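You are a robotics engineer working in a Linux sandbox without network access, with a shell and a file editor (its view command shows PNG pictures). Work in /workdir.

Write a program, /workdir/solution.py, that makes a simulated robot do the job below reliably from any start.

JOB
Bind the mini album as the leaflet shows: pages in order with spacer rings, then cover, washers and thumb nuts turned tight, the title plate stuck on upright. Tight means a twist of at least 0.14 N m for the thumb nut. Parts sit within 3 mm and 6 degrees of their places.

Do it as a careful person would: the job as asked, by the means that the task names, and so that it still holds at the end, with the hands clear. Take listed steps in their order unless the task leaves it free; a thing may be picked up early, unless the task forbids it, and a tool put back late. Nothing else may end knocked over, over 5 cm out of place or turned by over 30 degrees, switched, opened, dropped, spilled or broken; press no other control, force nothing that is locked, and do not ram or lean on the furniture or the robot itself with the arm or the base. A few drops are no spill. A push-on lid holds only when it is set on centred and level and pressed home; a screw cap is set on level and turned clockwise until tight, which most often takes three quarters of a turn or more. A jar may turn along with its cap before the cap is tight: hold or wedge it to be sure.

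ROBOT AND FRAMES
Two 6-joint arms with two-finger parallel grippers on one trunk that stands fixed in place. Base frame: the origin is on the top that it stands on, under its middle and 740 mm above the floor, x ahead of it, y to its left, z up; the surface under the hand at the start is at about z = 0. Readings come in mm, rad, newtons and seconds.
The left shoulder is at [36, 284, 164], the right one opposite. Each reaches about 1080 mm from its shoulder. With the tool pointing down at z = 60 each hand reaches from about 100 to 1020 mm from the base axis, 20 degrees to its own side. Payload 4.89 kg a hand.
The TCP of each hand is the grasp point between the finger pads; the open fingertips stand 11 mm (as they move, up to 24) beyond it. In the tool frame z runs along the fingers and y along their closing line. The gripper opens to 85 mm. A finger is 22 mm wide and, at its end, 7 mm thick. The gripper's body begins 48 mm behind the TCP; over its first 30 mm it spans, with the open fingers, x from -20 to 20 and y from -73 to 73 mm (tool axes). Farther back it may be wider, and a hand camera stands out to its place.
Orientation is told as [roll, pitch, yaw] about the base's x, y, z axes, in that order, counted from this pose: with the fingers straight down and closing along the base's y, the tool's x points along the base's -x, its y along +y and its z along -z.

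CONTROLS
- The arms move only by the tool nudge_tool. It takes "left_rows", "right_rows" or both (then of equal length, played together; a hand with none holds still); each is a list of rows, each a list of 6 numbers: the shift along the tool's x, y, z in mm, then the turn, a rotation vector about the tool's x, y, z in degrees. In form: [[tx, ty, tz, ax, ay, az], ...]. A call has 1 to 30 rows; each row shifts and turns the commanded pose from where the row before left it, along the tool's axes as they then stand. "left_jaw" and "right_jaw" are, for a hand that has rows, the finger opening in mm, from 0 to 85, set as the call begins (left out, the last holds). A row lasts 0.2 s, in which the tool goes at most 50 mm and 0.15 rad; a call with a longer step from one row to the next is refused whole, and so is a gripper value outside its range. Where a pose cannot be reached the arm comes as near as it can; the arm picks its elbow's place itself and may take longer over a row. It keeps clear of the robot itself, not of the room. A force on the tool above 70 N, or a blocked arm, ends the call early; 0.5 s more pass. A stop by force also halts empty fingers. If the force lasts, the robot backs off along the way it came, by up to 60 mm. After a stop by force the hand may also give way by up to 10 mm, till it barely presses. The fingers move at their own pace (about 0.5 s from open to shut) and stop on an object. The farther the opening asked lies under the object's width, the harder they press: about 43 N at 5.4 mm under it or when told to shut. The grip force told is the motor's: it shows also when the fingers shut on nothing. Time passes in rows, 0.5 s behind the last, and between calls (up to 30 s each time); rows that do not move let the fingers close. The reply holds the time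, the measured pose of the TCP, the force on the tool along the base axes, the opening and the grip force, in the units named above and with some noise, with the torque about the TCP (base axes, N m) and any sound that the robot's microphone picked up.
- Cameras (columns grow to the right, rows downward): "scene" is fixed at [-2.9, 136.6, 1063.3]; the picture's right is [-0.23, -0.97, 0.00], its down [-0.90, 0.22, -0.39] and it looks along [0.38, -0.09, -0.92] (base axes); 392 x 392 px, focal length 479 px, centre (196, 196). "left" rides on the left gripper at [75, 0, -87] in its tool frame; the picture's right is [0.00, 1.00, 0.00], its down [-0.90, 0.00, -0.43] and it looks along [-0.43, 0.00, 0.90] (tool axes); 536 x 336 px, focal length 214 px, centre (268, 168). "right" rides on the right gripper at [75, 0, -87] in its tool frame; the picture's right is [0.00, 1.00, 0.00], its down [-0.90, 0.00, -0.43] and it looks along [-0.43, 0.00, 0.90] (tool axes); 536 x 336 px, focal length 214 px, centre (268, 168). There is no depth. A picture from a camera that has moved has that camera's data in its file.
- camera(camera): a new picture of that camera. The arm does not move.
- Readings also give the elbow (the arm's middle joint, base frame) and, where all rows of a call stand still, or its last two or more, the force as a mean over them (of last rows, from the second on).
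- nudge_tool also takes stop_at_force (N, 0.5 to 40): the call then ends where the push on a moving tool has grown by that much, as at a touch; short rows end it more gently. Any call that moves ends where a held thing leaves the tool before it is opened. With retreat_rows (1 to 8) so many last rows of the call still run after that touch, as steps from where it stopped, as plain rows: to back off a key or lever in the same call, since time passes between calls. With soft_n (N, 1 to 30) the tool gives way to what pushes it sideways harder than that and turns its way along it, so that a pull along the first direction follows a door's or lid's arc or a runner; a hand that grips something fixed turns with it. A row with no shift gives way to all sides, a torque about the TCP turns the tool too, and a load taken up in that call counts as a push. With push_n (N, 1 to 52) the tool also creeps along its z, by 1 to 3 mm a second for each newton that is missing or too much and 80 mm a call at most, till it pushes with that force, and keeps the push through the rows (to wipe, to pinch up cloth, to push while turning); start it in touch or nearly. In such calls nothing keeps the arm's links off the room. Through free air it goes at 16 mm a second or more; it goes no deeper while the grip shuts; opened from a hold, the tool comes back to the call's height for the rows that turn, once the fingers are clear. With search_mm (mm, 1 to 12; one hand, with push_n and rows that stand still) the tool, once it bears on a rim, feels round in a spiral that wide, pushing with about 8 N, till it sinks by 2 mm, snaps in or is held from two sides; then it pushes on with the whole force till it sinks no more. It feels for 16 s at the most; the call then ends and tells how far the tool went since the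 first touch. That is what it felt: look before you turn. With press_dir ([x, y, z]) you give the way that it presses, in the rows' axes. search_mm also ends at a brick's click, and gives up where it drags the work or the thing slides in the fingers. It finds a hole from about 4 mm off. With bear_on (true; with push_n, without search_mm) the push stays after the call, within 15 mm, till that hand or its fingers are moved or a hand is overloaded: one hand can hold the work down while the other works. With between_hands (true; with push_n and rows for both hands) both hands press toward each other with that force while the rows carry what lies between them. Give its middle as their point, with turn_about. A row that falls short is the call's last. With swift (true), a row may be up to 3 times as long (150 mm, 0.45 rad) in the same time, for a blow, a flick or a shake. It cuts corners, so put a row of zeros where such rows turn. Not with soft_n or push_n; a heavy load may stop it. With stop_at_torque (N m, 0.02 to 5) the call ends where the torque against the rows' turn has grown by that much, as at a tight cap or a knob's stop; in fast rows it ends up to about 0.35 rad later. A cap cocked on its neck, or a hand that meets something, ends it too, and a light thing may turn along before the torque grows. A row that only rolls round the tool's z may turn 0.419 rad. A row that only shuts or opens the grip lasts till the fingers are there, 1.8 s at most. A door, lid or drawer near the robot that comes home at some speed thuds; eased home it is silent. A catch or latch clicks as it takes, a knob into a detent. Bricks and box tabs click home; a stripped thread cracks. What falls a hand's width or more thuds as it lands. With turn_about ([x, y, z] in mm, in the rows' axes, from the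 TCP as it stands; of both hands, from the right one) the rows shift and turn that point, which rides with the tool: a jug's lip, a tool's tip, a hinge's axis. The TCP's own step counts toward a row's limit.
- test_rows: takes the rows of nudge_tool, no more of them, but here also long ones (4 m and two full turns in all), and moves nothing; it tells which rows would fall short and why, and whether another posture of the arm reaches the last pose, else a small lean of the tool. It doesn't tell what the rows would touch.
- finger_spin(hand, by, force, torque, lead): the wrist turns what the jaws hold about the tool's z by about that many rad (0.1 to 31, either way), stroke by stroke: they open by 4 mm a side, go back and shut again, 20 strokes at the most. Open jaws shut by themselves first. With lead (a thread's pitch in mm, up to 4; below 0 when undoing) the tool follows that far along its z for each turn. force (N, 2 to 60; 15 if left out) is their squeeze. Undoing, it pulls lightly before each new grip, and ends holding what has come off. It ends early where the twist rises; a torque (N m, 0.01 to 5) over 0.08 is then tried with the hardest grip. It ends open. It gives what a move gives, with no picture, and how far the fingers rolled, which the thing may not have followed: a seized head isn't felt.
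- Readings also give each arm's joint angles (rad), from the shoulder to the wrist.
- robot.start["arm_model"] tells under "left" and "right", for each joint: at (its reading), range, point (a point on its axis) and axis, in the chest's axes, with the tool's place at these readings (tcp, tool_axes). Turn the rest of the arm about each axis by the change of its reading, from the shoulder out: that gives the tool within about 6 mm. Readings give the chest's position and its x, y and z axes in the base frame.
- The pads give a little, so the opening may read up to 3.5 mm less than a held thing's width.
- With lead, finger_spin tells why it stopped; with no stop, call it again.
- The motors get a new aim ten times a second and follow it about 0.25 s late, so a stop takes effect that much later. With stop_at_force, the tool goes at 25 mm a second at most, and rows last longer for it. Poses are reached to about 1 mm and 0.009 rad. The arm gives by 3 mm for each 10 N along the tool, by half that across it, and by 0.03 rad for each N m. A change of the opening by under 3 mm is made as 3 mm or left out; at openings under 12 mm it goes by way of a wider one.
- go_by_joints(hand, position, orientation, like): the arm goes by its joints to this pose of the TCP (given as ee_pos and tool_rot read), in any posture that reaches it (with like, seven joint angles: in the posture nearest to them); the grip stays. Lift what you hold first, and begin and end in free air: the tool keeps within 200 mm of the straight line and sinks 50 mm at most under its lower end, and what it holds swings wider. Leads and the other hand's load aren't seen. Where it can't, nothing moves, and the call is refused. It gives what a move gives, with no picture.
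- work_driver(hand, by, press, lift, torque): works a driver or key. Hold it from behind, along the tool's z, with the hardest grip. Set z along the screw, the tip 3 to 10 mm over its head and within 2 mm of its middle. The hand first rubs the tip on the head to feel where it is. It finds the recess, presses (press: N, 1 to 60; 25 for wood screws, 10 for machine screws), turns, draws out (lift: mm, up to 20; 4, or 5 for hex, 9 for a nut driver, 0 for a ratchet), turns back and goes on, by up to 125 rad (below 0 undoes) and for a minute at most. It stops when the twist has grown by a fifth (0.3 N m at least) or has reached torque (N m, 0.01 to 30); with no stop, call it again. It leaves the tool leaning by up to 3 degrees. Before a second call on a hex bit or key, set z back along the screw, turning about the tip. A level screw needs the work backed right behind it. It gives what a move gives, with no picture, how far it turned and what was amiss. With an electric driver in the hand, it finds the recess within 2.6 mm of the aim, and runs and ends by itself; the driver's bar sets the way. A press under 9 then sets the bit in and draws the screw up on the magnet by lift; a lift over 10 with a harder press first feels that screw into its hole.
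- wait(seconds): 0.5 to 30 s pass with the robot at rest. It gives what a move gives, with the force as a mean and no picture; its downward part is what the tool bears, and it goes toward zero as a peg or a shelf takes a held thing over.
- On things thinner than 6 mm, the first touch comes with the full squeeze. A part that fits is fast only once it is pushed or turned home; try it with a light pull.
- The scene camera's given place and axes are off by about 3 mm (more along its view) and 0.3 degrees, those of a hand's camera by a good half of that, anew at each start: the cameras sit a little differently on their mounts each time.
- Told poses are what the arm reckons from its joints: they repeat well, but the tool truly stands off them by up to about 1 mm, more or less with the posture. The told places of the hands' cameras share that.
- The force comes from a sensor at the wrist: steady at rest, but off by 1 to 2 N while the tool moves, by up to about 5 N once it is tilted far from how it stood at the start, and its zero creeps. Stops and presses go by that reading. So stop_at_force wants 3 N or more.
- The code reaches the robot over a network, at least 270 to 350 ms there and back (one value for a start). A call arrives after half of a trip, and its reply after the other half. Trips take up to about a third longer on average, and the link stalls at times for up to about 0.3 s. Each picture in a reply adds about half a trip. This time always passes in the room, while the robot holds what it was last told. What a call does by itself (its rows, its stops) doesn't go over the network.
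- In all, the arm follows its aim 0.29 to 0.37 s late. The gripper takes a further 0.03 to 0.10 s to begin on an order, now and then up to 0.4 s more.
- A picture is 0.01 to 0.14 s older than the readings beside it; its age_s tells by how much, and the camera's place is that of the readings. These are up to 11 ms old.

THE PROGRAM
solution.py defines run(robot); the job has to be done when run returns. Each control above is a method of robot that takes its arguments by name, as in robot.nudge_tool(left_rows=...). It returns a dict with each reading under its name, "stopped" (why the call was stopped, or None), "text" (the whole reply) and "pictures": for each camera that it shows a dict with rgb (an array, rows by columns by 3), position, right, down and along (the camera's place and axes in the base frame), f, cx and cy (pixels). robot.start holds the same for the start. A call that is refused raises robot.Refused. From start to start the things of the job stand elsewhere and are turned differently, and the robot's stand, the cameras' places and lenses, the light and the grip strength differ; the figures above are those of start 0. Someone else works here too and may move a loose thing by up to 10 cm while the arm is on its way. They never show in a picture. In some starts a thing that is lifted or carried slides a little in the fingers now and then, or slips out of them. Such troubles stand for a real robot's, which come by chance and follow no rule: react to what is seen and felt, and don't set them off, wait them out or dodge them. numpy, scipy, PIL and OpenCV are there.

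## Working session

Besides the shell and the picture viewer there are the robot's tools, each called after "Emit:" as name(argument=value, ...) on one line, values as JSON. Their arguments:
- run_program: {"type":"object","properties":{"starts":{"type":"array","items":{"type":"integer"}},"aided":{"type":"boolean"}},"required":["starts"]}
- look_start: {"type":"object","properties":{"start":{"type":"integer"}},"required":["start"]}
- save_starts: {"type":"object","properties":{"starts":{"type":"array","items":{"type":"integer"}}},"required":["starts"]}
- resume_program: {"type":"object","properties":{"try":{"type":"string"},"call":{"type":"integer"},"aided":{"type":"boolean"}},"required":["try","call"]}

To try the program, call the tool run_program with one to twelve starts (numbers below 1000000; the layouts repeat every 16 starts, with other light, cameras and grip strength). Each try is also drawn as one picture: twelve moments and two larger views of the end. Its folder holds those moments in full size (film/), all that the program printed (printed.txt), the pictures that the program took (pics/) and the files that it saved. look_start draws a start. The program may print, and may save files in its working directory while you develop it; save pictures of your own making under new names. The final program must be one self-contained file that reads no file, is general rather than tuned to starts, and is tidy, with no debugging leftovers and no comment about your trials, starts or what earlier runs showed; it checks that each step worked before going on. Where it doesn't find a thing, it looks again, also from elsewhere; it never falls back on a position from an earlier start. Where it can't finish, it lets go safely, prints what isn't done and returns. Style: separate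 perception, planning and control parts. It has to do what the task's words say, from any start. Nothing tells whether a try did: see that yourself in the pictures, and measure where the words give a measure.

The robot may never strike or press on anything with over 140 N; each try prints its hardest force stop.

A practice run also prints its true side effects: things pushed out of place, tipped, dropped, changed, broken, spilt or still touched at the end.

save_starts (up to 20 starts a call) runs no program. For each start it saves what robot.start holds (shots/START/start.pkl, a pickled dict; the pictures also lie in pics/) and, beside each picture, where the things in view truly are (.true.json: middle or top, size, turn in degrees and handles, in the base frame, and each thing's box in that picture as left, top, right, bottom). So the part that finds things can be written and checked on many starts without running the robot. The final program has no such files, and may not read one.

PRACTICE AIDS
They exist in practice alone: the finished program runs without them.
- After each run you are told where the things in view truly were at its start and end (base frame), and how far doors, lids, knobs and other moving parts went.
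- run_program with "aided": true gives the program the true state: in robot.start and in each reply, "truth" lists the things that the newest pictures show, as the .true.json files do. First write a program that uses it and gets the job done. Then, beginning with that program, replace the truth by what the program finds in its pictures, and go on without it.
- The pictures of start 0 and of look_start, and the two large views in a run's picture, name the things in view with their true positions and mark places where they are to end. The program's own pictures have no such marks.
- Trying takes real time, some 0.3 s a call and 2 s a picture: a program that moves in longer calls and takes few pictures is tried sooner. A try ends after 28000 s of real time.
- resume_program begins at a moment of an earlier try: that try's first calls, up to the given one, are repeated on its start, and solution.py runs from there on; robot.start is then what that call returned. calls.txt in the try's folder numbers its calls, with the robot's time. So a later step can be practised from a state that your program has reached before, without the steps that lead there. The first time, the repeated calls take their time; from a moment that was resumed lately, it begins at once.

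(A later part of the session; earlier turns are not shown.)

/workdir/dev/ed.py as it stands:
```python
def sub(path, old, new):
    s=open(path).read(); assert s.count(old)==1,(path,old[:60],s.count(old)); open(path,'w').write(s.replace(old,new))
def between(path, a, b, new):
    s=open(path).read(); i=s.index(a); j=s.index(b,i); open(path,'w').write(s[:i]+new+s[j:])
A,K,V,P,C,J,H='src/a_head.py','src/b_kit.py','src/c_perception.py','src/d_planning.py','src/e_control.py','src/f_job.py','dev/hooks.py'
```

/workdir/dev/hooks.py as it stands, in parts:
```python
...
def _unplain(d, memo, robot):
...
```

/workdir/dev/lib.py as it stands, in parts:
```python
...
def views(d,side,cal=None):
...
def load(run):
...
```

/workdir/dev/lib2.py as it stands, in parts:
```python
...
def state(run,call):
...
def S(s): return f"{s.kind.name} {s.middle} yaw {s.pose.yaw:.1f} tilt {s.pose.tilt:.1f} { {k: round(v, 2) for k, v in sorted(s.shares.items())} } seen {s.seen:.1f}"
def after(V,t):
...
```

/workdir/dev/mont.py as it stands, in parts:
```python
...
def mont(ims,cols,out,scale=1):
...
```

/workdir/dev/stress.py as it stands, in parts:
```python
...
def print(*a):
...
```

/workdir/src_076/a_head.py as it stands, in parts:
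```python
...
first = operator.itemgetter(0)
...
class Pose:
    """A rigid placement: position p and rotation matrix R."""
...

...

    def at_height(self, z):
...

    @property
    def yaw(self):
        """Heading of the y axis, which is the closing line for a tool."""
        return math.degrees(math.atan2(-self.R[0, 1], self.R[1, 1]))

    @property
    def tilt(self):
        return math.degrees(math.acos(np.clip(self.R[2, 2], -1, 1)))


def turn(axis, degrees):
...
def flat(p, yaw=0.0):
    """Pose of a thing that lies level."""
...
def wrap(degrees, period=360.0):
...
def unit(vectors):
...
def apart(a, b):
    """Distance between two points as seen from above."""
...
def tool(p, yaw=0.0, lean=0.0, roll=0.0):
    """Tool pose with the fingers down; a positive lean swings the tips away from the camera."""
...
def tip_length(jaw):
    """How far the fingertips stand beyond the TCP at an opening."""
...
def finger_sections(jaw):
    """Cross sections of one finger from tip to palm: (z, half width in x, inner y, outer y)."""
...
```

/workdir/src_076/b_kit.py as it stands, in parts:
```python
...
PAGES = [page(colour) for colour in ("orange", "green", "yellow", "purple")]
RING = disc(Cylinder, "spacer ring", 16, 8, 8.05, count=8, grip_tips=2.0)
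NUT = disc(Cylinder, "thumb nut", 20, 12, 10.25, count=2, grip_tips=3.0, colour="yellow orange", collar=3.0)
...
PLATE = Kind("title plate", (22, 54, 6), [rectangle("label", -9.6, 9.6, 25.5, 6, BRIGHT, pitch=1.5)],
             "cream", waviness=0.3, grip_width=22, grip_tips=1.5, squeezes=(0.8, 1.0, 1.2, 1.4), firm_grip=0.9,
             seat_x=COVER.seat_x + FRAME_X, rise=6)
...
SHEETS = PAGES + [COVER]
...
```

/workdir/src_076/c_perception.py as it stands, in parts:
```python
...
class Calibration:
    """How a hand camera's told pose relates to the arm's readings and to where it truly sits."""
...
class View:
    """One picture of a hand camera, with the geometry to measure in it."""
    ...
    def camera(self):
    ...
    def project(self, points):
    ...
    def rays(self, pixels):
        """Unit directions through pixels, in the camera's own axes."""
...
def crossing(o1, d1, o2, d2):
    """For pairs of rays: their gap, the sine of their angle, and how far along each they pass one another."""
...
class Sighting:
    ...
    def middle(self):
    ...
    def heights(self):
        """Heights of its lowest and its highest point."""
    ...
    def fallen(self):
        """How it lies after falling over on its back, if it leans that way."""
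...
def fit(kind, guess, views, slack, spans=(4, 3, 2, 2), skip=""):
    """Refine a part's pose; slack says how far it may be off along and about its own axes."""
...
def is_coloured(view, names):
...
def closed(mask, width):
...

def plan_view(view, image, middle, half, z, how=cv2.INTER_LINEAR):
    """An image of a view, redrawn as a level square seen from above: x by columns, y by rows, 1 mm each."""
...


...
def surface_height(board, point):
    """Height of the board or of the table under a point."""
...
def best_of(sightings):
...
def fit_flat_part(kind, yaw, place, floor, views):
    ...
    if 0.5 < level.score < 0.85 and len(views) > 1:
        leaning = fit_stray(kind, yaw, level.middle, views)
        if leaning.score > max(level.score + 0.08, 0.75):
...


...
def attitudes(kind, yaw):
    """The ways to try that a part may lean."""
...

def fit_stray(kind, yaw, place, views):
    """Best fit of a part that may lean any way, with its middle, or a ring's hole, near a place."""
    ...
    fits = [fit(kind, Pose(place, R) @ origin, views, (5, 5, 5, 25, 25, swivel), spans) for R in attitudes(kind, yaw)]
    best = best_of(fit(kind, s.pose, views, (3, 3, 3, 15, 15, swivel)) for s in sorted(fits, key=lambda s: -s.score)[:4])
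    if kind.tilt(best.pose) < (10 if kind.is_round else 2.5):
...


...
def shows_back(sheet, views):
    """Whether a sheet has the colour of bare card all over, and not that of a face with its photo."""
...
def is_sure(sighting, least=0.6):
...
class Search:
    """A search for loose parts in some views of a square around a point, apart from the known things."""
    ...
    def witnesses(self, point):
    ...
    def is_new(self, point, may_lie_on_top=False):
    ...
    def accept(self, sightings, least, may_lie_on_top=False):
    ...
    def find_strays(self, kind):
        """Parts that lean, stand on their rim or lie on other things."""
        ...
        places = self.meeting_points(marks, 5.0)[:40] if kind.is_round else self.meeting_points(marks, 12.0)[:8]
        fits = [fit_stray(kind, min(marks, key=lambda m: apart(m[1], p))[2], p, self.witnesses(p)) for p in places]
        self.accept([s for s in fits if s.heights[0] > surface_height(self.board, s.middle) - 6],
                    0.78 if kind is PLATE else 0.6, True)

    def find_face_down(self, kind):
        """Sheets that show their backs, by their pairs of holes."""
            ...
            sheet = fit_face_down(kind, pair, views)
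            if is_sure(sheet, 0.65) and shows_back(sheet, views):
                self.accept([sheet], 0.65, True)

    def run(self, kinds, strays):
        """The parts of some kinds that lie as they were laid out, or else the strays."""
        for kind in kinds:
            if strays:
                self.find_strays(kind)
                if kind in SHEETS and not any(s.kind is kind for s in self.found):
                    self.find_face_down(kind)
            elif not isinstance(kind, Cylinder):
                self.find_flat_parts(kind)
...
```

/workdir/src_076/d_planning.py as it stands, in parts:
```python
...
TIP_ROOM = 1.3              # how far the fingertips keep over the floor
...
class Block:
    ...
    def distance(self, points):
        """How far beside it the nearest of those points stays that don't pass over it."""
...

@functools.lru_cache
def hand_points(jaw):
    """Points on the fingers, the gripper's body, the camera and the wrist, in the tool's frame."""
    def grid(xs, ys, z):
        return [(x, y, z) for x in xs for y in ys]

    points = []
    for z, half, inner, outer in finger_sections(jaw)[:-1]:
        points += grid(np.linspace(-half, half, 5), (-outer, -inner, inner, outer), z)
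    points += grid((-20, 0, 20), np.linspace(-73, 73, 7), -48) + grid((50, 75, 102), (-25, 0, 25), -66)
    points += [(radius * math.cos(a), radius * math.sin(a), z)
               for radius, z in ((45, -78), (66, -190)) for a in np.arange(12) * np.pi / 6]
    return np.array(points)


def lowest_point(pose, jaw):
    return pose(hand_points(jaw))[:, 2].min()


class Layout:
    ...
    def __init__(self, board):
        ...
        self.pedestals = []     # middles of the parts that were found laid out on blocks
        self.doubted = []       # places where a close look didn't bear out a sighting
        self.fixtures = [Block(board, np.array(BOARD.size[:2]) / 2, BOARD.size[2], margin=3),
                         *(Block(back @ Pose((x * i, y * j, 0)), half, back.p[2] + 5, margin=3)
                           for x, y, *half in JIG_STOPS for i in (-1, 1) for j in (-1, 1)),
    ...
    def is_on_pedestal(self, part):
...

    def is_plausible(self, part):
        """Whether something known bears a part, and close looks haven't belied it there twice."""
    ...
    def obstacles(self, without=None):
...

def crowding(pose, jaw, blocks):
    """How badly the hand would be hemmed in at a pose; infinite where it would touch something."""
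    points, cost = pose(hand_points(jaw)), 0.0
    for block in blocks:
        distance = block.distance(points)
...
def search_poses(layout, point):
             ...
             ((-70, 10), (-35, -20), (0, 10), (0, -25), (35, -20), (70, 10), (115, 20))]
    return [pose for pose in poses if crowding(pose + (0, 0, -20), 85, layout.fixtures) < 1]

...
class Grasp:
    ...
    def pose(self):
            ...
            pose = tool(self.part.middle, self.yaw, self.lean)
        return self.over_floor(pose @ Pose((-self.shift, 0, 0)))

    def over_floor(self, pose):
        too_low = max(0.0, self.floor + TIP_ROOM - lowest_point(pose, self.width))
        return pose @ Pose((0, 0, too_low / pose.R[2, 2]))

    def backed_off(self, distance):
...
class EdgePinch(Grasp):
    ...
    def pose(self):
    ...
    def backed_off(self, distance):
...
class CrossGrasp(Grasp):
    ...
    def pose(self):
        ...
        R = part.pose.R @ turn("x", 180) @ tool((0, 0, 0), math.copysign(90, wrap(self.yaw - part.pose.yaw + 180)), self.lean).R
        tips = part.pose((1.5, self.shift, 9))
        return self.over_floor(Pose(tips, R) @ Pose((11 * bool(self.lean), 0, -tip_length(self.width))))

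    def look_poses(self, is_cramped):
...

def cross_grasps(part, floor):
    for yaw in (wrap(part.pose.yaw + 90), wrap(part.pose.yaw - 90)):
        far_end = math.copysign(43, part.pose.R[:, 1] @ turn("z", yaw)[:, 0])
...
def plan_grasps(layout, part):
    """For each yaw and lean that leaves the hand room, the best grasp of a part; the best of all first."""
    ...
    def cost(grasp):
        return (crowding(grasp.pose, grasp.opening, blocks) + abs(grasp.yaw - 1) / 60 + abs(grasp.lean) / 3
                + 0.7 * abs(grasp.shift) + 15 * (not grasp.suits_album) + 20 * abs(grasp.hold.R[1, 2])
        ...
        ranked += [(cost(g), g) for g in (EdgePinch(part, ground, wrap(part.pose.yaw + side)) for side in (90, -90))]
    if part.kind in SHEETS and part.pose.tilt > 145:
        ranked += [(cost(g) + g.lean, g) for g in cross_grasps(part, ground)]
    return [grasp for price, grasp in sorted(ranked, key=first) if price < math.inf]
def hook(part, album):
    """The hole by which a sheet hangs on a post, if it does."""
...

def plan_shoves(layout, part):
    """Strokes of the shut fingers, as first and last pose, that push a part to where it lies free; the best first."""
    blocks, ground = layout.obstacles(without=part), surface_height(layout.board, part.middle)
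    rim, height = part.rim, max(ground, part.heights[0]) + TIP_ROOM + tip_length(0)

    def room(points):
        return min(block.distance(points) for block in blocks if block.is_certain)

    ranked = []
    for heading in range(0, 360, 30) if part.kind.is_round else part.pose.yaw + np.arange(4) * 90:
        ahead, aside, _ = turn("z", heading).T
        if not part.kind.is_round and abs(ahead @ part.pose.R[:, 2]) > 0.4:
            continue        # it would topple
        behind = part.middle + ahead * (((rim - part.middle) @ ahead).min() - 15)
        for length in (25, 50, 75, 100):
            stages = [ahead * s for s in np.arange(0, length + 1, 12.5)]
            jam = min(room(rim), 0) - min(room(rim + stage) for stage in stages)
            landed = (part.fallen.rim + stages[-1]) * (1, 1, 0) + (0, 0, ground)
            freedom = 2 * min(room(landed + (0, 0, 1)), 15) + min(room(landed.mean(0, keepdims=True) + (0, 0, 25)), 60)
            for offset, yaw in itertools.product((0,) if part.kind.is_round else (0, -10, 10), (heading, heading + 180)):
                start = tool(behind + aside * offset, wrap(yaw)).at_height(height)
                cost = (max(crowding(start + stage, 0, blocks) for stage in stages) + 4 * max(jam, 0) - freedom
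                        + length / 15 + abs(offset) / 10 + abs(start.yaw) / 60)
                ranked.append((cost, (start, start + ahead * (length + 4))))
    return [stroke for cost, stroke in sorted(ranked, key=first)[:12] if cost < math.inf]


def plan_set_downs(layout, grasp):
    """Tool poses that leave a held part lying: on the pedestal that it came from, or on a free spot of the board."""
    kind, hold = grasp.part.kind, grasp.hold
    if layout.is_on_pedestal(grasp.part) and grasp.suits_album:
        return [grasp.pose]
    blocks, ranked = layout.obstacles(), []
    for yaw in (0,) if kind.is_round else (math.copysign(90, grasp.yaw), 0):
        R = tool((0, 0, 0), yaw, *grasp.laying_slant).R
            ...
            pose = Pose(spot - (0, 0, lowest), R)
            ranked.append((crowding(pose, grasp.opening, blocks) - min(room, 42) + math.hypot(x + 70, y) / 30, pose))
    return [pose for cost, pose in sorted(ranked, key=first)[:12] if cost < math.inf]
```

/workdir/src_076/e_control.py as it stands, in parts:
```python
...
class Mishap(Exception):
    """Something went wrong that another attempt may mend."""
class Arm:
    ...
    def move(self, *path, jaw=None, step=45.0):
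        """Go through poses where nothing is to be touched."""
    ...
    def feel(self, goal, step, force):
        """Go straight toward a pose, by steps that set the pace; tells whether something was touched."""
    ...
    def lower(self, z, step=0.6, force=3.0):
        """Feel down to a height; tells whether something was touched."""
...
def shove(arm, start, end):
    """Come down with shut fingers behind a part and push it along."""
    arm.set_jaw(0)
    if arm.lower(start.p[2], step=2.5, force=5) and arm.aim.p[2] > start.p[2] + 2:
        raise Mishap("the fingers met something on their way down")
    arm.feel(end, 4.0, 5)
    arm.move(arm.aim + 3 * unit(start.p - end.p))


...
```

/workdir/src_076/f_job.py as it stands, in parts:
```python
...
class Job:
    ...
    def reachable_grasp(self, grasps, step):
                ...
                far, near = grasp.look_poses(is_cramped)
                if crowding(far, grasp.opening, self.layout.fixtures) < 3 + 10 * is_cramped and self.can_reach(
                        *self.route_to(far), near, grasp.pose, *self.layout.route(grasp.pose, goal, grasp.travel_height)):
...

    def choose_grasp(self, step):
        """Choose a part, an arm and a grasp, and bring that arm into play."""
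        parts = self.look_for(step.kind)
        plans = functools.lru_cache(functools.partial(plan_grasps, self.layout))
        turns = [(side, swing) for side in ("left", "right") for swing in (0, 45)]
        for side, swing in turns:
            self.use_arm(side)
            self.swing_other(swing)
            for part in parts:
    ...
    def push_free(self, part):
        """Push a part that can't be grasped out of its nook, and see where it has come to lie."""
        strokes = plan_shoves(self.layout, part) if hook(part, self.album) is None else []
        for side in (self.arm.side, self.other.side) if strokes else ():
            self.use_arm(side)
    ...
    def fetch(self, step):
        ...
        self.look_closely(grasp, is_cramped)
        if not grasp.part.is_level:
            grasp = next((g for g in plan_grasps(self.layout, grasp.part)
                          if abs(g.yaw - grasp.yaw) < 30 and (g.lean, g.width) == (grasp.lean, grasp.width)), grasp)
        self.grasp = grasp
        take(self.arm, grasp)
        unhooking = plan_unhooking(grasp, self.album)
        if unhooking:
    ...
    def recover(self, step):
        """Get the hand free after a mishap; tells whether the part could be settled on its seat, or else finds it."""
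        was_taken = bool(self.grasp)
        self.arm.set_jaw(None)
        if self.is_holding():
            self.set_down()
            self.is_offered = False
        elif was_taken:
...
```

```bash
cd /workdir && python - <<'EOF'
import sys; sys.path.insert(0,'dev')
from ed import *
sub(V,'''def plan_view(view, image''','''def quadrangles(view, kind):
    """The eye, and the rays to the corners in turn, for each large patch of a kind's colour."""
    mask = closed(np.uint8(is_coloured(view, kind.colour)), 3)
    hulls = map(cv2.convexHull, cv2.findContours(mask, cv2.RETR_EXTERNAL, cv2.CHAIN_APPROX_SIMPLE)[0])
    return [(view.camera.p, view.rays(cv2.approxPolyN(hull, 4).reshape(4, 2)) @ view.camera.R.T)
            for hull in hulls if len(hull) > 4 and cv2.contourArea(hull) > 500]


def corner_poses(kind, views):
    """Poses of a sheet, leaning any way, at which its corners as seen in two views meet; the best first."""
    quads, ranked = [quad for view in views for quad in quadrangles(view, kind)], []
    for ((eye1, rays1), (eye2, rays2)), i, j in itertools.product(itertools.combinations(quads, 2), range(2), range(4)):
        rays1, rays2 = np.roll(rays1, i, 0), np.roll(rays2, j, 0)
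        gap, sine, along, _ = crossing(eye1, rays1, eye2, rays2)
        corners = eye1 + rays1 * along[:, None]
        sides = np.roll(corners, -1, 0) - corners
        error = np.r_[gap, np.linalg.norm(sides, axis=1) - np.tile(kind.size[:2], 2)]
        if sine.min() > 0.15 and along.min() > 0 and abs(error).max() < 18:
            y, z = unit(sides[1] - sides[3]), unit(np.cross(sides[0] - sides[2], sides[1] - sides[3]))
            z *= np.sign(z @ (eye1 - corners[0]))
            ranked.append((error @ error, Pose(corners.mean(0) - 2 * z, np.column_stack([np.cross(y, z), y, z]))))
    return [pose for _, pose in sorted(ranked, key=first)]


def plan_view(view, image''')
between(V,"def fit_stray(kind, yaw, place, views):","    best = best_of(fit(kind, s.pose",'''def leaning_poses(kind, yaw, place):
    """The poses to try for a part whose middle, or a ring's hole, is near a place."""
    return [Pose(place, R) @ Pose((0, 0, -{RING: 8, NUT: 7, PLATE: 6}.get(kind, 3))) for R in attitudes(kind, yaw)]


def fit_stray(kind, guesses, views):
    """Best fit of a part that may lean any way."""
    swivel, spans = (0, (5, 3)) if kind.is_round else (8, (9, 6, 4))
    fits = [fit(kind, guess, views, (5, 5, 5, 25, 25, swivel), spans) for guess in guesses]
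''')
sub(V,"fit_stray(kind, yaw, level.middle, views)","fit_stray(kind, leaning_poses(kind, yaw, level.middle), views)")
sub(V,'''        fits = [fit_stray(kind, min(marks, key=lambda m: apart(m[1], p))[2], p, self.witnesses(p)) for p in places]
''','''        fits = [fit_stray(kind, leaning_poses(kind, min(marks, key=lambda m: apart(m[1], p))[2], p), self.witnesses(p))
                for p in places]
''')
sub(V,'''    def find_face_down(self, kind):''','''    def find_by_corners(self, kind):
        """Sheets that show their faces, however steeply they lean."""
        poses = [pose for pose in corner_poses(kind, self.views) if self.is_new(pose.p, True) and self.witnesses(pose.p)][:5]
        if poses:
            guesses = [pose @ flat((0, 0, 0), yaw) for pose in poses for yaw in (0, 180)]
            self.accept([fit_stray(kind, guesses, self.witnesses(poses[0].p))], 0.65, True)

    def find_face_down(self, kind):''')
EOF
cat > dev/t25.py <<'EOF'
exec(open('/workdir/dev/lib2.py').read())
import re,ast
from multiprocessing import Pool
def cases(run):
    L=open(f'/workdir/runs/{run}/log.txt').read().split('\n');out=[]
    for a,b in zip(L,L[1:]):
        m=re.match(r'\[ *([\d.]+)\] DROP (\w+ page|cover) .*?\] (\[.*\])$',a)
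        if m and 'recover call' in b: out.append((float(m[1]),m[2],ast.literal_eval(m[3]),int(re.search(r'call (\d+)',b)[1])))
    return out
def work(run):
    C=cases(run);res=[]
    if not C: return res
    V=load(run)
    for t,name,T,call in C:
        j=state(run,call);W=after(V,t);kind=next(k for k in SHEETS if k.name==name);L=j.layout
        row=[]
        for how in ('find_by_corners','find_strays'):
            s=Search(W,L.board,j.album.p,200,L.bound+L.loose);t0=time.time();getattr(s,how)(kind)
            row.append(' '.join(f"{p.middle.round()} t{p.pose.tilt:.0f} s{p.score:.2f}" for p in s.found).ljust(36)+f'{time.time()-t0:4.1f}')
        res.append(f"{run[-4:]} {t:6.0f} {name[:3]} {str([(list(map(int,x[0])),x[2]) for x in T]):28} | {row[0]} | {row[1]}")
    return res
import os
runs=[os.path.basename(r) for p in sys.argv[1:] for r in sorted(glob.glob(f'/workdir/runs/{p}*'))]
with Pool(6) as P:
    for r in P.imap(work,runs):
        for l in r: print(l)
EOF
nproc; OMP_NUM_THREADS=1 OPENBLAS_NUM_THREADS=1 python dev/t25.py 072 077
```

```text
2
1020    116 ora [([288, 127, 17], 178)]      |                                      0.5 |                                      0.0
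Still running in the background as job /tmp/bash_jobs.1000/29f98c18cd62 (pid 14697).
```

```bash
cd /workdir && cat /tmp/bash_jobs.1000/29f98c18cd62/stdout | tail -5; cat /tmp/bash_jobs.1000/29f98c18cd62/stderr | tail; ps aux | grep t25 | head; free -m; kill -- -$(cat /tmp/bash_jobs.1000/29f98c18cd62/pid)
```

```text
2
1020    116 ora [([288, 127, 17], 178)]      |                                      0.5 |                                      0.0
agent    14868  0.0  0.0   4320  2700 ?        S    03:26   0:00 grep t25
               total        used        free      shared  buff/cache   available
Mem:            3987        3454         429          13         354         532
Swap:              0           0           0
```

```bash
cd /workdir && mkdir -p dev/cases && cat > dev/mkcases.py <<'EOF'
# extracts each injected drop's first search into dev/cases
import re,ast,pickle,glob,sys,os
for d in [r for p in sys.argv[1:] for r in sorted(glob.glob(f'/workdir/runs/{p}*'))]:
    L=open(d+'/log.txt').read().split('\n');D=S=None
    for a,b in zip(L,L[1:]):
        m=re.match(r'\[ *([\d.]+)\] DROP (\w+ page|cover) .*?\] (\[.*\])$',a)
        if not(m and 'recover call' in b): continue
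        D=D or pickle.load(open(d+'/views.pkl','rb'));S=S or pickle.load(open(d+'/states.pkl','rb'))
        t=float(m[1]);out=[]
        for v in D:
            if v['t']>t:
                if v['tag']=='look_from' and (not out or v['t']-out[-1]['t']<9) and len(out)<7: out.append(v)
                elif out: break
        pickle.dump(dict(name=m[2],truth=ast.literal_eval(m[3]),views=out,state=S[int(re.search(r'call (\d+)',b)[1])]),open(f'/workdir/dev/cases/{os.path.basename(d)}_{int(t):04}.pkl','wb'))
EOF
cat >> dev/lib2.py <<'EOF'
def case(f):
    c=pickle.load(open(f,'rb'));W=[]
    for d in c['views']:
        k=d['cal'];v=View(dict(d['pic'],rgb=cv2.imdecode(d['pic']['rgb'],1)),d['tool'][0],d['jaw'],Calibration(k[0],Pose(k[1],k[2]),True));v.truth=d['truth'];W.append(v)
    return next(k for k in SHEETS if k.name==c['name']),c['truth'],W,_unplain(c['state'],{},None)
EOF
python dev/mkcases.py 072 077; ls dev/cases | wc -l
cat > dev/t25.py <<'EOF'
exec(open('/workdir/dev/lib2.py').read())
cv2.setNumThreads(1)
for f in sorted(glob.glob('/workdir/dev/cases/*'+(sys.argv[2] if len(sys.argv)>2 else '')+'*')):
    kind,T,W,j=case(f);L=j.layout
    s=Search(W,L.board,j.album.p,200,L.bound+L.loose);t0=time.time();getattr(s,sys.argv[1])(kind)
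    ok=s.found and T and np.linalg.norm(s.found[0].middle-T[0][0])<5 and abs(s.found[0].pose.tilt-T[0][2])<6
    print('ok ' if ok else 'BAD' if s.found else '-- ',f[-13:-4],kind.name[:3],[(list(map(int,x[0])),x[2]) for x in T],' '.join(f"{p.middle.round()} t{p.pose.tilt:.0f} s{p.score:.2f}" for p in s.found),f'{time.time()-t0:.1f}s',flush=True)
EOF
export OMP_NUM_THREADS=1 OPENBLAS_NUM_THREADS=1; timeout 500 python dev/t25.py find_by_corners > /tmp/corners.txt 2>&1; grep -c "^ok" /tmp/corners.txt; grep -v "^ok" /tmp/corners.txt; grep "^ok" /tmp/corners.txt | grep -E " s0\.[678]| t[3-9][0-9]"
```

```text
67
54
--  1020_0115 ora [([288, 127, 17], 178)]  0.1s
BAD 1021_0834 yel [] [436.  22.  14.] t0 s0.94 0.8s
--  1021_0998 yel [([398, 43, 61], 56)]  0.2s
--  1021_1482 pur [([437, 48, 13], 180)]  0.1s
--  1060_1022 pur [([298, 7, 13], 180)]  0.1s
--  1060_1392 pur [([446, -55, 13], 180)]  0.1s
--  1061_0545 gre [([381, 47, 21], 157)]  0.1s
--  1062_0403 gre [([332, 21, 16], 158)]  0.1s
--  1065_0440 gre [([276, -17, 15], 165)]  0.1s
--  1065_0617 gre [([289, -34, 16], 160)]  0.1s
--  1066_0103 ora [([332, 150, 16], 159)]  0.1s
--  1069_1494 cov [([291, -50, 10], 180)]  0.9s
BAD 1070_0737 yel [] [248. 101.  14.] t0 s0.81 0.7s
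ok  1021_0522 gre [([369, 55, 24], 11)] [369.  54.  24.] t11 s0.89 0.7s
ok  1021_1252 yel [([334, -37, 27], 33)] [334. -37.  28.] t32 s0.81 0.8s
ok  1022_0395 gre [([310, 147, 25], 11)] [311. 148.  26.] t10 s0.86 0.8s
ok  1022_0484 gre [([264, 33, 16], 5)] [265.  34.  16.] t4 s0.86 0.8s
ok  1022_0759 yel [([304, 30, 35], 21)] [305.  30.  35.] t22 s0.79 0.3s
ok  1022_0832 yel [([312, 153, 32], 20)] [314. 153.  33.] t20 s0.75 0.6s
ok  1022_0908 yel [([287, 102, 28], 35)] [288. 103.  29.] t34 s0.81 0.8s
ok  1022_1194 pur [([341, 16, 54], 45)] [342.  16.  54.] t45 s0.90 0.5s
ok  1060_0396 gre [([388, -28, 60], 35)] [388. -28.  59.] t35 s0.91 0.8s
ok  1060_0611 yel [([364, -93, 31], 19)] [365. -92.  31.] t19 s0.80 0.4s
ok  1060_0688 yel [([305, -10, 15], 3)] [306. -10.  16.] t0 s0.85 0.9s
ok  1060_0758 yel [([330, -24, 28], 28)] [331. -24.  28.] t27 s0.80 0.8s
ok  1060_1177 pur [([417, -74, 29], 37)] [417. -74.  28.] t37 s0.95 0.8s
ok  1061_0121 ora [([360, 60, 31], 36)] [360.  61.  30.] t36 s0.92 0.8s
ok  1061_0459 gre [([317, 115, 46], 47)] [317. 115.  46.] t46 s0.89 0.6s
ok  1062_0123 ora [([367, 47, 43], 25)] [368.  48.  43.] t25 s0.84 0.8s
ok  1064_0108 ora [([286, 146, 17], 4)] [287. 146.  18.] t3 s0.88 0.8s
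ok  1064_0463 gre [([255, 117, 15], 4)] [255. 118.  15.] t3 s0.85 0.7s
ok  1064_0693 yel [([341, 26, 59], 53)] [341.  27.  59.] t53 s0.81 0.7s
ok  1067_0116 ora [([283, 44, 17], 6)] [284.  45.  18.] t6 s0.84 0.8s
ok  1067_0599 gre [([288, 17, 24], 17)] [289.  17.  24.] t16 s0.86 0.7s
ok  1067_0691 gre [([339, 116, 49], 38)] [340. 116.  49.] t38 s0.86 0.5s
ok  1068_0374 gre [([256, 159, 15], 4)] [258. 159.  15.] t4 s0.83 0.8s
ok  1068_0455 gre [([285, 116, 23], 19)] [287. 116.  23.] t18 s0.87 0.8s
ok  1068_0675 yel [([323, 106, 58], 46)] [324. 106.  59.] t45 s0.83 0.8s
ok  1068_0745 yel [([263, 19, 16], 4)] [265.  19.  17.] t3 s0.83 0.8s
ok  1068_0813 yel [([345, 17, 54], 45)] [347.  17.  55.] t44 s0.81 0.3s
ok  1069_0333 gre [([366, -3, 48], 53)] [367.  -2.  48.] t52 s0.90 0.8s
ok  1069_0408 gre [([319, -10, 22], 18)] [320. -10.  21.] t17 s0.89 0.8s
ok  1069_0625 yel [([325, 6, 25], 27)] [326.   6.  25.] t25 s0.83 0.8s
ok  1069_0700 yel [([320, 54, 22], 19)] [321.  54.  22.] t17 s0.79 0.8s
ok  1069_0775 yel [([301, 21, 15], 3)] [302.  22.  16.] t0 s0.84 0.8s
ok  1069_0997 pur [([384, -91, 51], 41)] [385. -91.  51.] t41 s0.91 0.6s
ok  1069_1196 pur [([339, -94, 28], 38)] [340. -93.  28.] t38 s0.93 0.8s
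ok  1069_1281 pur [([330, -82, 28], 37)] [331. -81.  28.] t37 s0.96 0.8s
ok  1070_0379 gre [([292, 108, 24], 24)] [293. 108.  24.] t23 s0.89 0.8s
ok  1070_0808 yel [([277, 160, 23], 21)] [277. 161.  24.] t20 s0.77 1.0s
ok  1070_1131 pur [([275, 85, 30], 44)] [275.  86.  30.] t44 s0.91 0.6s
ok  1071_0131 ora [([307, 155, 15], 4)] [307. 155.  15.] t4 s0.86 0.8s
```

```bash
cd /workdir && cat > dev/t26.py <<'EOF'
exec(open('/workdir/dev/lib2.py').read())
kind,T,W,j=case(glob.glob('/workdir/dev/cases/*'+sys.argv[1]+'*')[0]);ims=[]
p=np.array(T[0][0])
for v in W:
    im=np.ascontiguousarray(v.rgb[...,::-1]);m=closed(np.uint8(is_coloured(v,kind.colour)),3)
    for c in cv2.findContours(m,cv2.RETR_EXTERNAL,cv2.CHAIN_APPROX_SIMPLE)[0]:
        h=cv2.convexHull(c)
        if len(h)>4 and cv2.contourArea(h)>500: cv2.polylines(im,[cv2.approxPolyN(h,4).reshape(4,2)],True,(0,0,255),1)
    c=v.project(p);s=110*v.f/np.linalg.norm(v.camera.p-p);k=150/s
    ims.append(cv2.warpAffine(im,np.array([[k,0,150-k*c[0]],[0,k,150-k*c[1]]]),(300,300)))
mont(ims,4,'/workdir/view/show.png',1.0)
print([(q.p,round(q.tilt)) for q in corner_poses(kind,W)[:5]])
EOF
export OMP_NUM_THREADS=1 OPENBLAS_NUM_THREADS=1; python dev/t26.py 1021_0998; for c in 1020_0115 1021_1482 1060_1022 1060_1392 1061_0545 1062_0403 1065_0440 1065_0617 1066_0103 1069_1494; do python dev/t25.py find_face_down $c; done
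```

```text
[]
ok  1020_0115 ora [([288, 127, 17], 178)] [286. 128.  17.] t178 s0.98 2.0s
ok  1021_1482 pur [([437, 48, 13], 180)] [436.  48.  13.] t180 s1.00 6.4s
ok  1060_1022 pur [([298, 7, 13], 180)] [297.   7.  13.] t179 s1.00 5.5s
ok  1060_1392 pur [([446, -55, 13], 180)] [445. -54.  13.] t180 s1.00 6.7s
ok  1061_0545 gre [([381, 47, 21], 157)] [380.  47.  20.] t157 s0.99 6.4s
ok  1062_0403 gre [([332, 21, 16], 158)] [331.  21.  17.] t157 s1.00 7.1s
ok  1065_0440 gre [([276, -17, 15], 165)] [275. -16.  14.] t166 s1.00 6.9s
ok  1065_0617 gre [([289, -34, 16], 160)] [289. -35.  15.] t159 s1.00 7.1s
ok  1066_0103 ora [([332, 150, 16], 159)] [332. 151.  15.] t159 s1.00 6.1s
ok  1069_1494 cov [([291, -50, 10], 180)] [291. -50.   9.] t179 s1.00 2.2s
```

View /workdir/view/show.png

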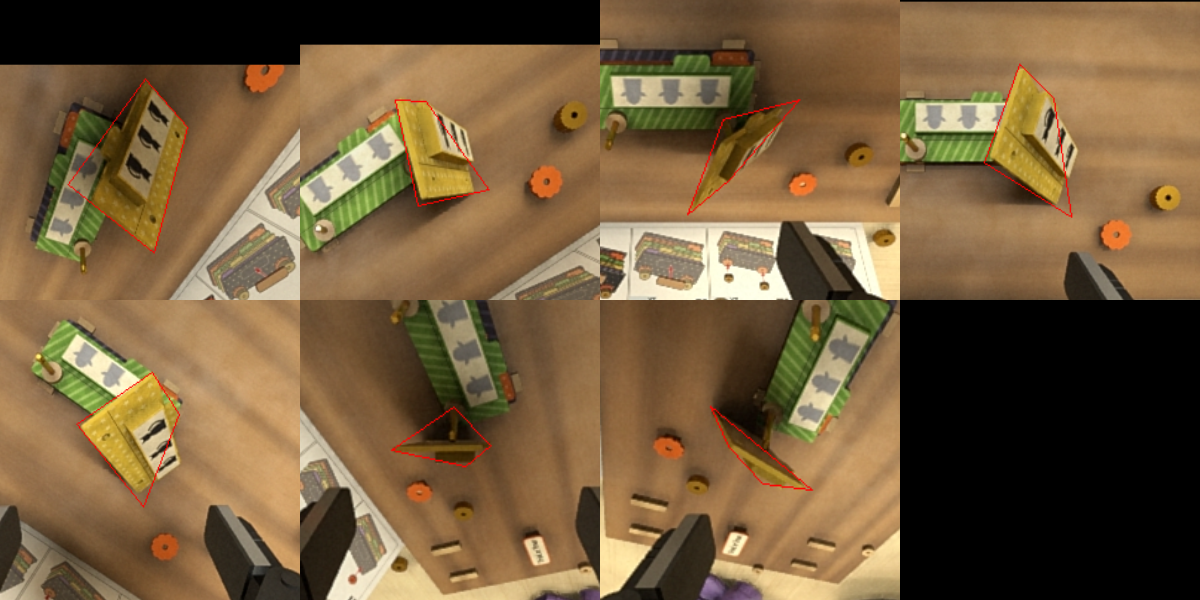

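```bash
cd /workdir && python - <<'EOF'
import sys; sys.path.insert(0,'dev')
from ed import *
# --- perception
sub(V,'''            if is_sure(sheet, 0.65) and shows_back(sheet, views):
                self.accept([sheet], 0.65, True)
''','''            if is_sure(sheet, 0.8) and shows_back(sheet, views):
                self.accept([sheet], 0.8, True)
''')
sub(V,'''            if strays:
                self.find_strays(kind)
                if kind in SHEETS and not any(s.kind is kind for s in self.found):
                    self.find_face_down(kind)
''','''            if strays and kind in SHEETS:
                for find in (self.find_by_corners, self.find_face_down, self.find_strays):
                    if not any(s.kind is kind for s in self.found):
                        find(kind)
            elif strays:
                self.find_strays(kind)
''')
# --- hand model
between(P,"@functools.lru_cache\ndef hand_points(jaw):","def lowest_point",'''@functools.lru_cache
def hand_points(jaw):
    """Points on the fingers, the gripper's body, the camera and the wrist, too close together for a post to pass."""
    def grid(x0, x1, y0, y1, z):
        xs, ys = (np.linspace(a, b, math.ceil((b - a) / 5.6) + 1) for a, b in ((x0, x1), (y0, y1)))
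        return [(x, side * y, z) for x in xs for y in ys for side in (-1, 1)]

    sections, points = np.array(finger_sections(jaw)[:-1]), []
    for a, b in zip(sections, sections[1:]):
        for z, half, inner, outer in np.linspace(a, b, math.ceil((b[3] - a[3]) / 3.5) + 1):
            points += grid(-half, half, inner, outer, z)
    points += grid(-20, 20, 3, 73, -48) + grid(50, 102, 3, 25, -66)
    points += [(radius * math.cos(a), radius * math.sin(a), z)
               for radius, z in ((45, -78), (66, -190)) for a in np.arange(24) * np.pi / 12]
    return np.unique(points, axis=0)


''')
sub(P,'''def crowding(pose, jaw, blocks):
    """How badly the hand would be hemmed in at a pose; infinite where it would touch something."""
    points, cost = pose(hand_points(jaw)), 0.0
''','''def crowding(poses, jaw, blocks):
    """How badly the hand would be hemmed in at some poses; infinite where it would touch something."""
    points, cost = np.concatenate([pose(hand_points(jaw)) for pose in poses]), 0.0
''')
sub(P,"crowding(pose + (0, 0, -20), 85,","crowding([pose + (0, 0, -20)], 85,")
sub(P,"crowding(grasp.pose, grasp.opening, blocks) + abs(grasp.yaw - 1)","crowding(grasp.way_in, grasp.opening, blocks) + abs(grasp.yaw - 1)")
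sub(P,"max(crowding(start + stage, 0, blocks) for stage in stages)","crowding([start + stage for stage in stages], 0, blocks)")
sub(P,"crowding(pose, grasp.opening, blocks) - min(room, 42)","crowding([pose], grasp.opening, blocks) - min(room, 42)")
sub(J,"crowding(far, grasp.opening,","crowding([far], grasp.opening,")
sub(P,'''    @property
    def is_grazing(self):''','''    @property
    def way_in(self):
        """The poses that need room: those on the way to a leaning part, else only the last."""
        return [self.pose] if self.part.is_level else [self.backed_off(distance) for distance in range(0, 36, 7)]

    @property
    def is_grazing(self):''')
sub(P,'''        return self.over_floor(pose @ Pose((-self.shift, 0, 0)))

    def over_floor(self, pose):
        too_low = max(0.0, self.floor + TIP_ROOM - lowest_point(pose, self.width))
        return pose @ Pose((0, 0, too_low / pose.R[2, 2]))
''','''        return pose @ Pose((-self.shift, 0, self.too_low(pose @ Pose((-self.shift, 0, 0))) / pose.R[2, 2]))

    def too_low(self, pose):
        return max(0.0, self.floor + TIP_ROOM - lowest_point(pose, self.width))
''')
sub(P,'''        tips = part.pose((1.5, self.shift, 9))
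        return self.over_floor(Pose(tips, R) @ Pose((11 * bool(self.lean), 0, -tip_length(self.width))))
''','''        pose = Pose(part.pose((1.5, self.shift, 9)), R) @ Pose((11 * bool(self.lean), 0, -tip_length(self.width)))
        return pose + (0, 0, self.too_low(pose))
''')
sub(P,'''    if part.kind in SHEETS and part.pose.tilt > 145:
''','''    if part.kind in SHEETS and part.pose.tilt > 145 and not is_tipped(part, ground):
''')
sub(P,'''def cross_grasps(part, floor):
''','''def is_tipped(part, floor):
    """Whether a page that lies on its photo has tipped onto its bound edge, which the fingers then can't get at."""
    return part.kind in PAGES and 145 < part.pose.tilt < 172 and part.rim[:, 2].min() < floor + 4


def cross_grasps(part, floor):
''')
between(P,"def plan_shoves(layout, part):","def plan_set_downs",'''def plan_shoves(layout, part):
    """Strokes of the shut fingers, as first and last pose, that push a part to where it lies free; the best first."""
    blocks, ground = layout.obstacles(without=part), surface_height(layout.board, part.middle)
    rim, lowest = part.rim, max(ground, part.heights[0])

    def room(points):
        return min(block.distance(points) for block in blocks if block.is_certain)

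    def strokes(heading, yaw):
        ahead, aside, _ = turn("z", heading).T
        behind = part.middle + ahead * (((rim - part.middle) @ ahead).min() - 15)
        for length in (25, 50, 75, 100):
            stages = [ahead * s for s in np.arange(0, length + 1, 12.5)]
            jam = min(room(rim), 0) - min(room(rim + stage) for stage in stages)
            landed = (part.fallen.rim + stages[-1]) * (1, 1, 0) + (0, 0, ground)
            freedom = 2 * min(room(landed + (0, 0, 1)), 15) + min(room(landed.mean(0, keepdims=True) + (0, 0, 25)), 60)
            for offset in (0,) if part.kind.is_round else (0, -10, 10):
                start = tool(behind + aside * offset, yaw).at_height(lowest + TIP_ROOM + tip_length(0))
                cost = crowding([start + stage for stage in stages], 0, blocks) + 4 * max(jam, 0) - freedom
                yield cost + length / 15 + abs(offset) / 10 + abs(yaw) / 60, (start, start + ahead * (length + 4))

    ways = range(0, 360, 30) if part.kind.is_round else [        # across its slope it would topple
        heading for heading in part.pose.yaw + np.arange(4) * 90 if abs(turn("z", heading)[:, 0] @ part.pose.R[:, 2]) < 0.4]
    ranked = [min(strokes(heading, wrap(heading + about)), key=first) for heading in ways for about in (0, 180)]
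    if is_tipped(part, lowest):     # a touch on its raised side rocks it flat
        for y, about in itertools.product((0, -25, 25), (0, 180)):
            pose = tool(part.pose((-13, y, 0)), wrap(part.pose.yaw + about)).at_height(lowest + part.kind.size[2] - 1 + tip_length(0))
            ranked.append((crowding([pose], 0, blocks) + abs(y) / 10 + abs(pose.yaw) / 60 - 100, (pose, pose)))
    return [stroke for cost, stroke in sorted(ranked, key=first) if cost < math.inf]


''')
sub(P,'''"""Tool poses that leave a held part lying: on the pedestal that it came from, or on a free spot of the board."""''',
'''"""Tool poses that leave a held part lying: on a free spot of the board, or where it came from."""''')
sub(P,"for yaw in (0,) if kind.is_round else (math.copysign(90, grasp.yaw), 0):","for yaw in (0,) if kind.is_round else (-90, 0, 90):")
sub(P,"math.hypot(x + 70, y) / 30, pose))","math.hypot(x + 70, y) / 30\n                           + abs(yaw - grasp.yaw) / 60, pose))")
sub(P,"return [pose for cost, pose in sorted(ranked, key=first)[:12] if cost < math.inf]","return [pose for cost, pose in sorted(ranked, key=first)[:45] if cost < math.inf] + [grasp.pose]")
sub(P,'''        self.doubted = []       # places where a close look didn't bear out a sighting
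''','''        self.doubted = []       # places where a close look didn't bear out a sighting
        self.balked = []        # places where a grasp or a push was tried and the part didn't get bound
''')
sub(P,'''    def is_plausible(self, part):''','''    def balks(self, part):
        return sum(apart(part.middle, place) < 6 for place in self.balked)

    def untried_first(self, options, part):
        """Ways to handle a part, with as many moved to the end as have come to nothing where it lies."""
        count = self.balks(part) % max(len(options), 1)
        return options[count:] + options[:count]

    def is_plausible(self, part):''')
# --- control
sub(C,'''    if arm.lower(start.p[2], step=2.5, force=5) and arm.aim.p[2] > start.p[2] + 2:
        raise Mishap("the fingers met something on their way down")
    arm.feel(end, 4.0, 5)
    arm.move(arm.aim + 3 * unit(start.p - end.p))
''','''    arm.lower(start.p[2] + 10, step=2.5, force=5) or arm.lower(start.p[2], step=1.2)
    if arm.aim.p[2] < start.p[2] + 2 and end is not start:
        arm.feel(end, 4.0, 5)
        arm.move(arm.aim + 3 * unit(start.p - end.p))
    arm.move(arm.aim + (0, 0, 10), step=2.0)
''')
sub(C,'"""Come down with shut fingers behind a part and push it along."""','"""Feel down with shut fingers and, unless they meet something, push along."""')
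# --- job
sub(J,'''        plans = functools.lru_cache(functools.partial(plan_grasps, self.layout))
        turns = [(side, swing) for side in ("left", "right") for swing in (0, 45)]
        for side, swing in turns:
            self.use_arm(side)
''','''        plans = functools.lru_cache(self.grasps_to_try)
        for side, swing in itertools.product(("left", "right"), (0, 45)) if any(map(plans, parts)) else ():
            self.use_arm(side)
''')
sub(J,'''    def choose_grasp(self, step):''','''    def grasps_to_try(self, part):
        """The grasps for a part, or none when it is time to push it elsewhere."""
        is_stubborn = self.layout.balks(part) % 3 == 2 and not self.layout.is_on_pedestal(part)
        return [] if is_stubborn else self.layout.untried_first(plan_grasps(self.layout, part), part)

    def choose_grasp(self, step):''')
sub(J,'''        strokes = plan_shoves(self.layout, part) if hook(part, self.album) is None else []
''','''        strokes = self.layout.untried_first(plan_shoves(self.layout, part), part) if hook(part, self.album) is None else []
        self.layout.balked.append(part.middle)
''')
sub(J,'''        if not grasp.part.is_level:
            grasp = next((g for g in plan_grasps(self.layout, grasp.part)
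                          if abs(g.yaw - grasp.yaw) < 30 and (g.lean, g.width) == (grasp.lean, grasp.width)), grasp)
''','''        if not grasp.part.is_level:
            grasp = next((g for g in plan_grasps(self.layout, grasp.part) if abs(g.yaw - grasp.yaw) < 30
                          and (g.lean, g.width) == (grasp.lean, grasp.width) and abs(g.shift - grasp.shift) < 12), grasp)
        if apart(self.arm.aim.p, grasp.backed_off(35).p) > 12:
            self.travel(grasp.backed_off(35))
''')
sub(J,'''        was_taken = bool(self.grasp)
        self.arm.set_jaw(None)
''','''        was_taken = bool(self.grasp)
        if was_taken:
            self.layout.balked.append(self.grasp.part.middle)
        self.arm.set_jaw(None)
''')
EOF
cat > dev/t27.py <<'EOF'
exec(open('/workdir/dev/lib2.py').read())
cv2.setNumThreads(1)
print(len(hand_points(35)))
for f in sorted(glob.glob('/workdir/dev/cases/*'+(sys.argv[1] if len(sys.argv)>1 else '')+'*')):
    kind,T,W,j=case(f);L=j.layout;L.balked=[]
    s=Search(W,L.board,j.album.p,200,L.bound+L.loose);found=s.run([kind],True)
    if not found: print(f[-13:-4],'not found');continue
    p=found[0];L.loose.append(p);t0=time.time();G=plan_grasps(L,p);t1=time.time()
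    R=[] if G else plan_shoves(L,p)
    print(f[-13:-4],kind.name[:3],(p.middle-j.album.p).round(),f't{p.pose.tilt:.0f}',[(type(g).__name__[0],round(g.yaw),g.lean,round(g.shift)) for g in G[:3]],[(b.p-a.p).round()[:2] for a,b in R[:4]] if not G else '',f'{t1-t0:.1f} {time.time()-t1:.1f}',flush=True)
EOF
export OMP_NUM_THREADS=1 OPENBLAS_NUM_THREADS=1; timeout 550 python dev/t27.py 2>&1 | sed 's/array//g' | cut -c1-150
```

```text
1066
1020_0115 ora [-53.  42.  17.] t178 [('C', 85, -55, 43), ('C', 85, -42, 43), ('C', 85, 0, -20)]  0.3 0.0
1021_0112 ora [-58.  37.  17.] t8 [('G', -87, 0, 0), ('G', 93, 0, 0)]  0.2 0.0
1021_0314 gre [-28. -25.  28.] t0 [('G', 81, 0, 14), ('G', -99, 0, -14)]  0.1 0.0
1021_0522 gre [-21.  69.  24.] t11 [('G', 52, 0, 14), ('G', -128, 0, -14)]  0.1 0.0
1021_0834 yel [45. 36. 14.] t0 [('G', 90, 0, -29), ('G', -90, 0, 29)]  0.0 0.0
1021_0998 not found
1021_1252 yel [-56. -22.  28.] t32 [('G', -85, 0, 0), ('G', 95, 0, 0)]  0.3 0.0
1021_1482 pur [45. 61. 13.] t180 [] [([  27., -100.]), ([  27., -100.]), ([-20.,  76.]), ([-20.,  76.])] 0.2 1.9
1022_0395 gre [-29.  61.  24.] t10 [('G', 85, 0, 0), ('G', -95, 0, 0)]  0.2 0.0
1022_0484 gre [-76. -52.  16.] t4 [('G', -67, 0, 0), ('G', 113, 0, 0)]  0.3 0.0
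1022_0759 yel [-36. -56.  35.] t22 [('G', 85, 0, 0), ('G', -95, 0, 0)]  0.2 0.0
1022_0832 yel [-27.  67.  33.] t20 [('G', 63, 0, 0), ('G', -117, 0, 0)]  0.3 0.0
1022_0908 yel [-53.  17.  29.] t34 [('G', -85, 0, 0), ('G', 95, 0, 0)]  0.3 0.0
1022_1194 pur [  2. -70.  53.] t45 [('G', 72, 0, 0), ('G', -108, 0, 0)]  0.2 0.0
1022_1474 pur [ 45. -13.  15.] t4 [('G', 85, 0, 0), ('G', -95, 0, 0)]  0.1 0.0
1023_0117 ora [-48.  11.  15.] t3 [('G', 74, 0, 0), ('G', -106, 0, 0)]  0.2 0.0
1060_0111 ora [-66. -52.  19.] t6 [('G', 67, 0, 0), ('G', -113, 0, 0)]  0.3 0.0
1060_0320 gre [-62. -31.  21.] t15 [('G', 88, 0, 0), ('G', -92, 0, 0)]  0.3 0.0
1060_0396 gre [ -1. -13.  59.] t35 [('G', -83, 0, 0), ('G', 97, 0, 0)]  0.4 0.0
1060_0611 yel [-25. -76.  31.] t19 [('G', -65, 0, 0), ('G', 115, 0, 0)]  0.3 0.0
1060_0688 yel [-84.   6.  16.] t0 [('G', 82, 0, 0), ('G', -98, 0, 0)]  0.1 0.0
1060_0758 yel [-59.  -9.  28.] t27 [('G', 80, 0, 0), ('G', -100, 0, 0)]  0.3 0.0
1060_1022 pur [-93.  23.  13.] t179 [('C', 86, -55, 43), ('C', 86, -42, 43), ('C', 86, 0, -20)]  0.3 0.0
1060_1177 pur [ 27. -59.  28.] t37 [('G', 71, 0, 0), ('G', -109, 0, 0)]  0.1 0.0
1060_1392 pur [ 55. -40.  13.] t180 [('C', -92, -55, -43), ('C', -92, -42, -43), ('C', 88, 0, -40)]  0.2 0.0
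1061_0121 ora [ 20. -24.  30.] t36 [('G', -60, 0, -14), ('G', 120, 0, 14)]  0.2 0.0
1061_0459 gre [-22.  31.  46.] t46 [('G', -69, 0, 0), ('G', 111, 0, 0)]  0.5 0.0
1061_0545 gre [ 41. -38.  20.] t157 [] [([0., 0.]), ([0., 0.]), ([0., 0.]), ([0., 0.])] 0.0 1.2
1062_0123 ora [-22.  13.  42.] t25 [('G', -69, 0, 14), ('G', 111, 0, -14)]  0.2 0.0
1062_0403 gre [-59. -13.  16.] t157 [] [([0., 0.]), ([0., 0.]), ([0., 0.]), ([0., 0.])] 0.0 2.0
1063_0110 ora [39. 22. 16.] t3 [('G', 66, 0, -29), ('G', -114, 0, 29)]  0.1 0.0
1064_0108 ora [-52.  61.  18.] t3 [('G', -76, 0, 0), ('G', 104, 0, 0)]  0.1 0.0
1064_0383 gre [39. 66. 20.] t6 [('G', 85, 0, 14), ('G', -95, 0, -14)]  0.1 0.0
1064_0463 gre [-83.  31.  16.] t3 [('G', 74, 0, 0), ('G', -106, 0, 0)]  0.3 0.0
1064_0693 yel [  2. -60.  59.] t53 [('G', 83, 0, 0), ('G', -97, 0, 0)]  0.3 0.0
1065_0124 ora [-56.  11.  17.] t5 [('G', -70, 0, 0), ('G', 110, 0, 0)]  0.3 0.0
1065_0440 gre [-64. -51.  15.] t166 [] [([0., 0.]), ([0., 0.]), ([0., 0.]), ([0., 0.])] 0.0 1.9
1065_0617 gre [-52. -69.  15.] t159 [] [([0., 0.]), ([0., 0.]), ([0., 0.]), ([0., 0.])] 0.0 1.8
1066_0103 ora [-58.  65.  15.] t159 [] [([0., 0.]), ([0., 0.]), ([0., 0.]), ([0., 0.])] 0.0 1.6
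1067_0116 ora [-56.  10.  18.] t6 [('G', -81, 0, 0), ('G', 99, 0, 0)]  0.3 0.0
1067_0599 gre [-52. -19.  24.] t16 [('G', 75, 0, 0), ('G', -105, 0, 0)]  0.3 0.0
1067_0691 gre [-0. 81. 48.] t38 [('G', -88, 0, 0), ('G', 92, 0, 0)]  0.2 0.0
1068_0106 ora [-44.  58.  19.] t8 [('G', 83, 0, 0), ('G', -97, 0, 0)]  0.3 0.0
1068_0374 gre [-83.  74.  15.] t4 [('G', -84, 0, 0), ('G', 96, 0, 0)]  0.3 0.0
1068_0455 gre [-54.  31.  23.] t18 [('G', -84, 0, 0), ('G', 96, 0, 0)]  0.2 0.0
1068_0675 yel [-16.  21.  58.] t45 [('G', -71, 0, 0), ('G', 109, 0, 0)]  0.5 0.0
1068_0745 yel [-76. -66.  16.] t3 [('G', -82, 0, 0), ('G', 98, 0, 0)]  0.3 0.0
1068_0813 yel [  6. -68.  54.] t44 [('G', -79, 0, 0), ('G', 101, 0, 0)]  0.2 0.0
1069_0105 ora [-62.  29.  16.] t4 [('G', 72, 0, 0), ('G', -108, 0, 0)]  0.3 0.0
1069_0333 gre [-23.  11.  48.] t52 [('G', 90, 0, 0), ('G', -90, 0, 0), ('E', 90, 0.0, 0)]  0.6 0.0
1069_0408 gre [-69.   4.  22.] t17 [('G', 68, 0, 0), ('G', -112, 0, 0)]  0.3 0.0
1069_0625 yel [-65.  21.  26.] t25 [('G', -85, 0, 0), ('G', 95, 0, 0)]  0.3 0.0
1069_0700 yel [-70.  69.  22.] t17 [('G', 91, 0, 0), ('G', -89, 0, 0)]  0.2 0.0
1069_0775 yel [-89.  37.  16.] t0 [('G', 72, 0, 0), ('G', -108, 0, 0)]  0.1 0.0
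1069_0997 pur [ -5. -77.  51.] t41 [('G', 64, 0, 0), ('G', -116, 0, 0)]  0.3 0.0
1069_1196 pur [-51. -80.  28.] t38 [('G', -56, 0, 0), ('G', 124, 0, 0)]  0.2 0.0
1069_1281 pur [-59. -68.  28.] t37 [('G', -74, 0, 0), ('G', 106, 0, 0)]  0.2 0.0
1069_1494 cov [-100.  -35.    9.] t179 [('C', -86, -55, -43), ('C', -86, -42, -43), ('C', -86, 0, 20)]  0.4 0.0
1070_0107 ora [-43.  18.  17.] t0 [('G', -68, 0, 0), ('G', 112, 0, 0)]  0.2 0.0
1070_0379 gre [-47.  22.  24.] t23 [('G', 84, 0, 0), ('G', -96, 0, 0)]  0.3 0.0
1070_0466 gre [-41. -62.  24.] t22 [('G', -72, 0, 0), ('G', 108, 0, 0)]  0.3 0.0
1070_0737 yel [-92.  15.  14.] t0 [('G', 89, 0, 0), ('G', -91, 0, 0)]  0.1 0.0
1070_0808 yel [-63.  74.  24.] t20 [('G', 88, 0, 0), ('G', -92, 0, 0)]  0.3 0.0
1070_1057 pur [-32. -75.  37.] t25 [('G', -52, 0, 0), ('G', 128, 0, 0)]  0.3 0.0
1070_1131 pur [-64.  -1.  30.] t44 [('G', -83, 0, 14), ('G', 97, 0, -14)]  0.2 0.0
1071_0131 ora [-83.  69.  15.] t4 [('G', -85, 0, 0), ('G', 95, 0, 0)]  0.3 0.0
1071_0418 gre [34. 55. 23.] t11 [('G', -65, 0, 29), ('G', 115, 0, -29)]  0.1 0.0
```

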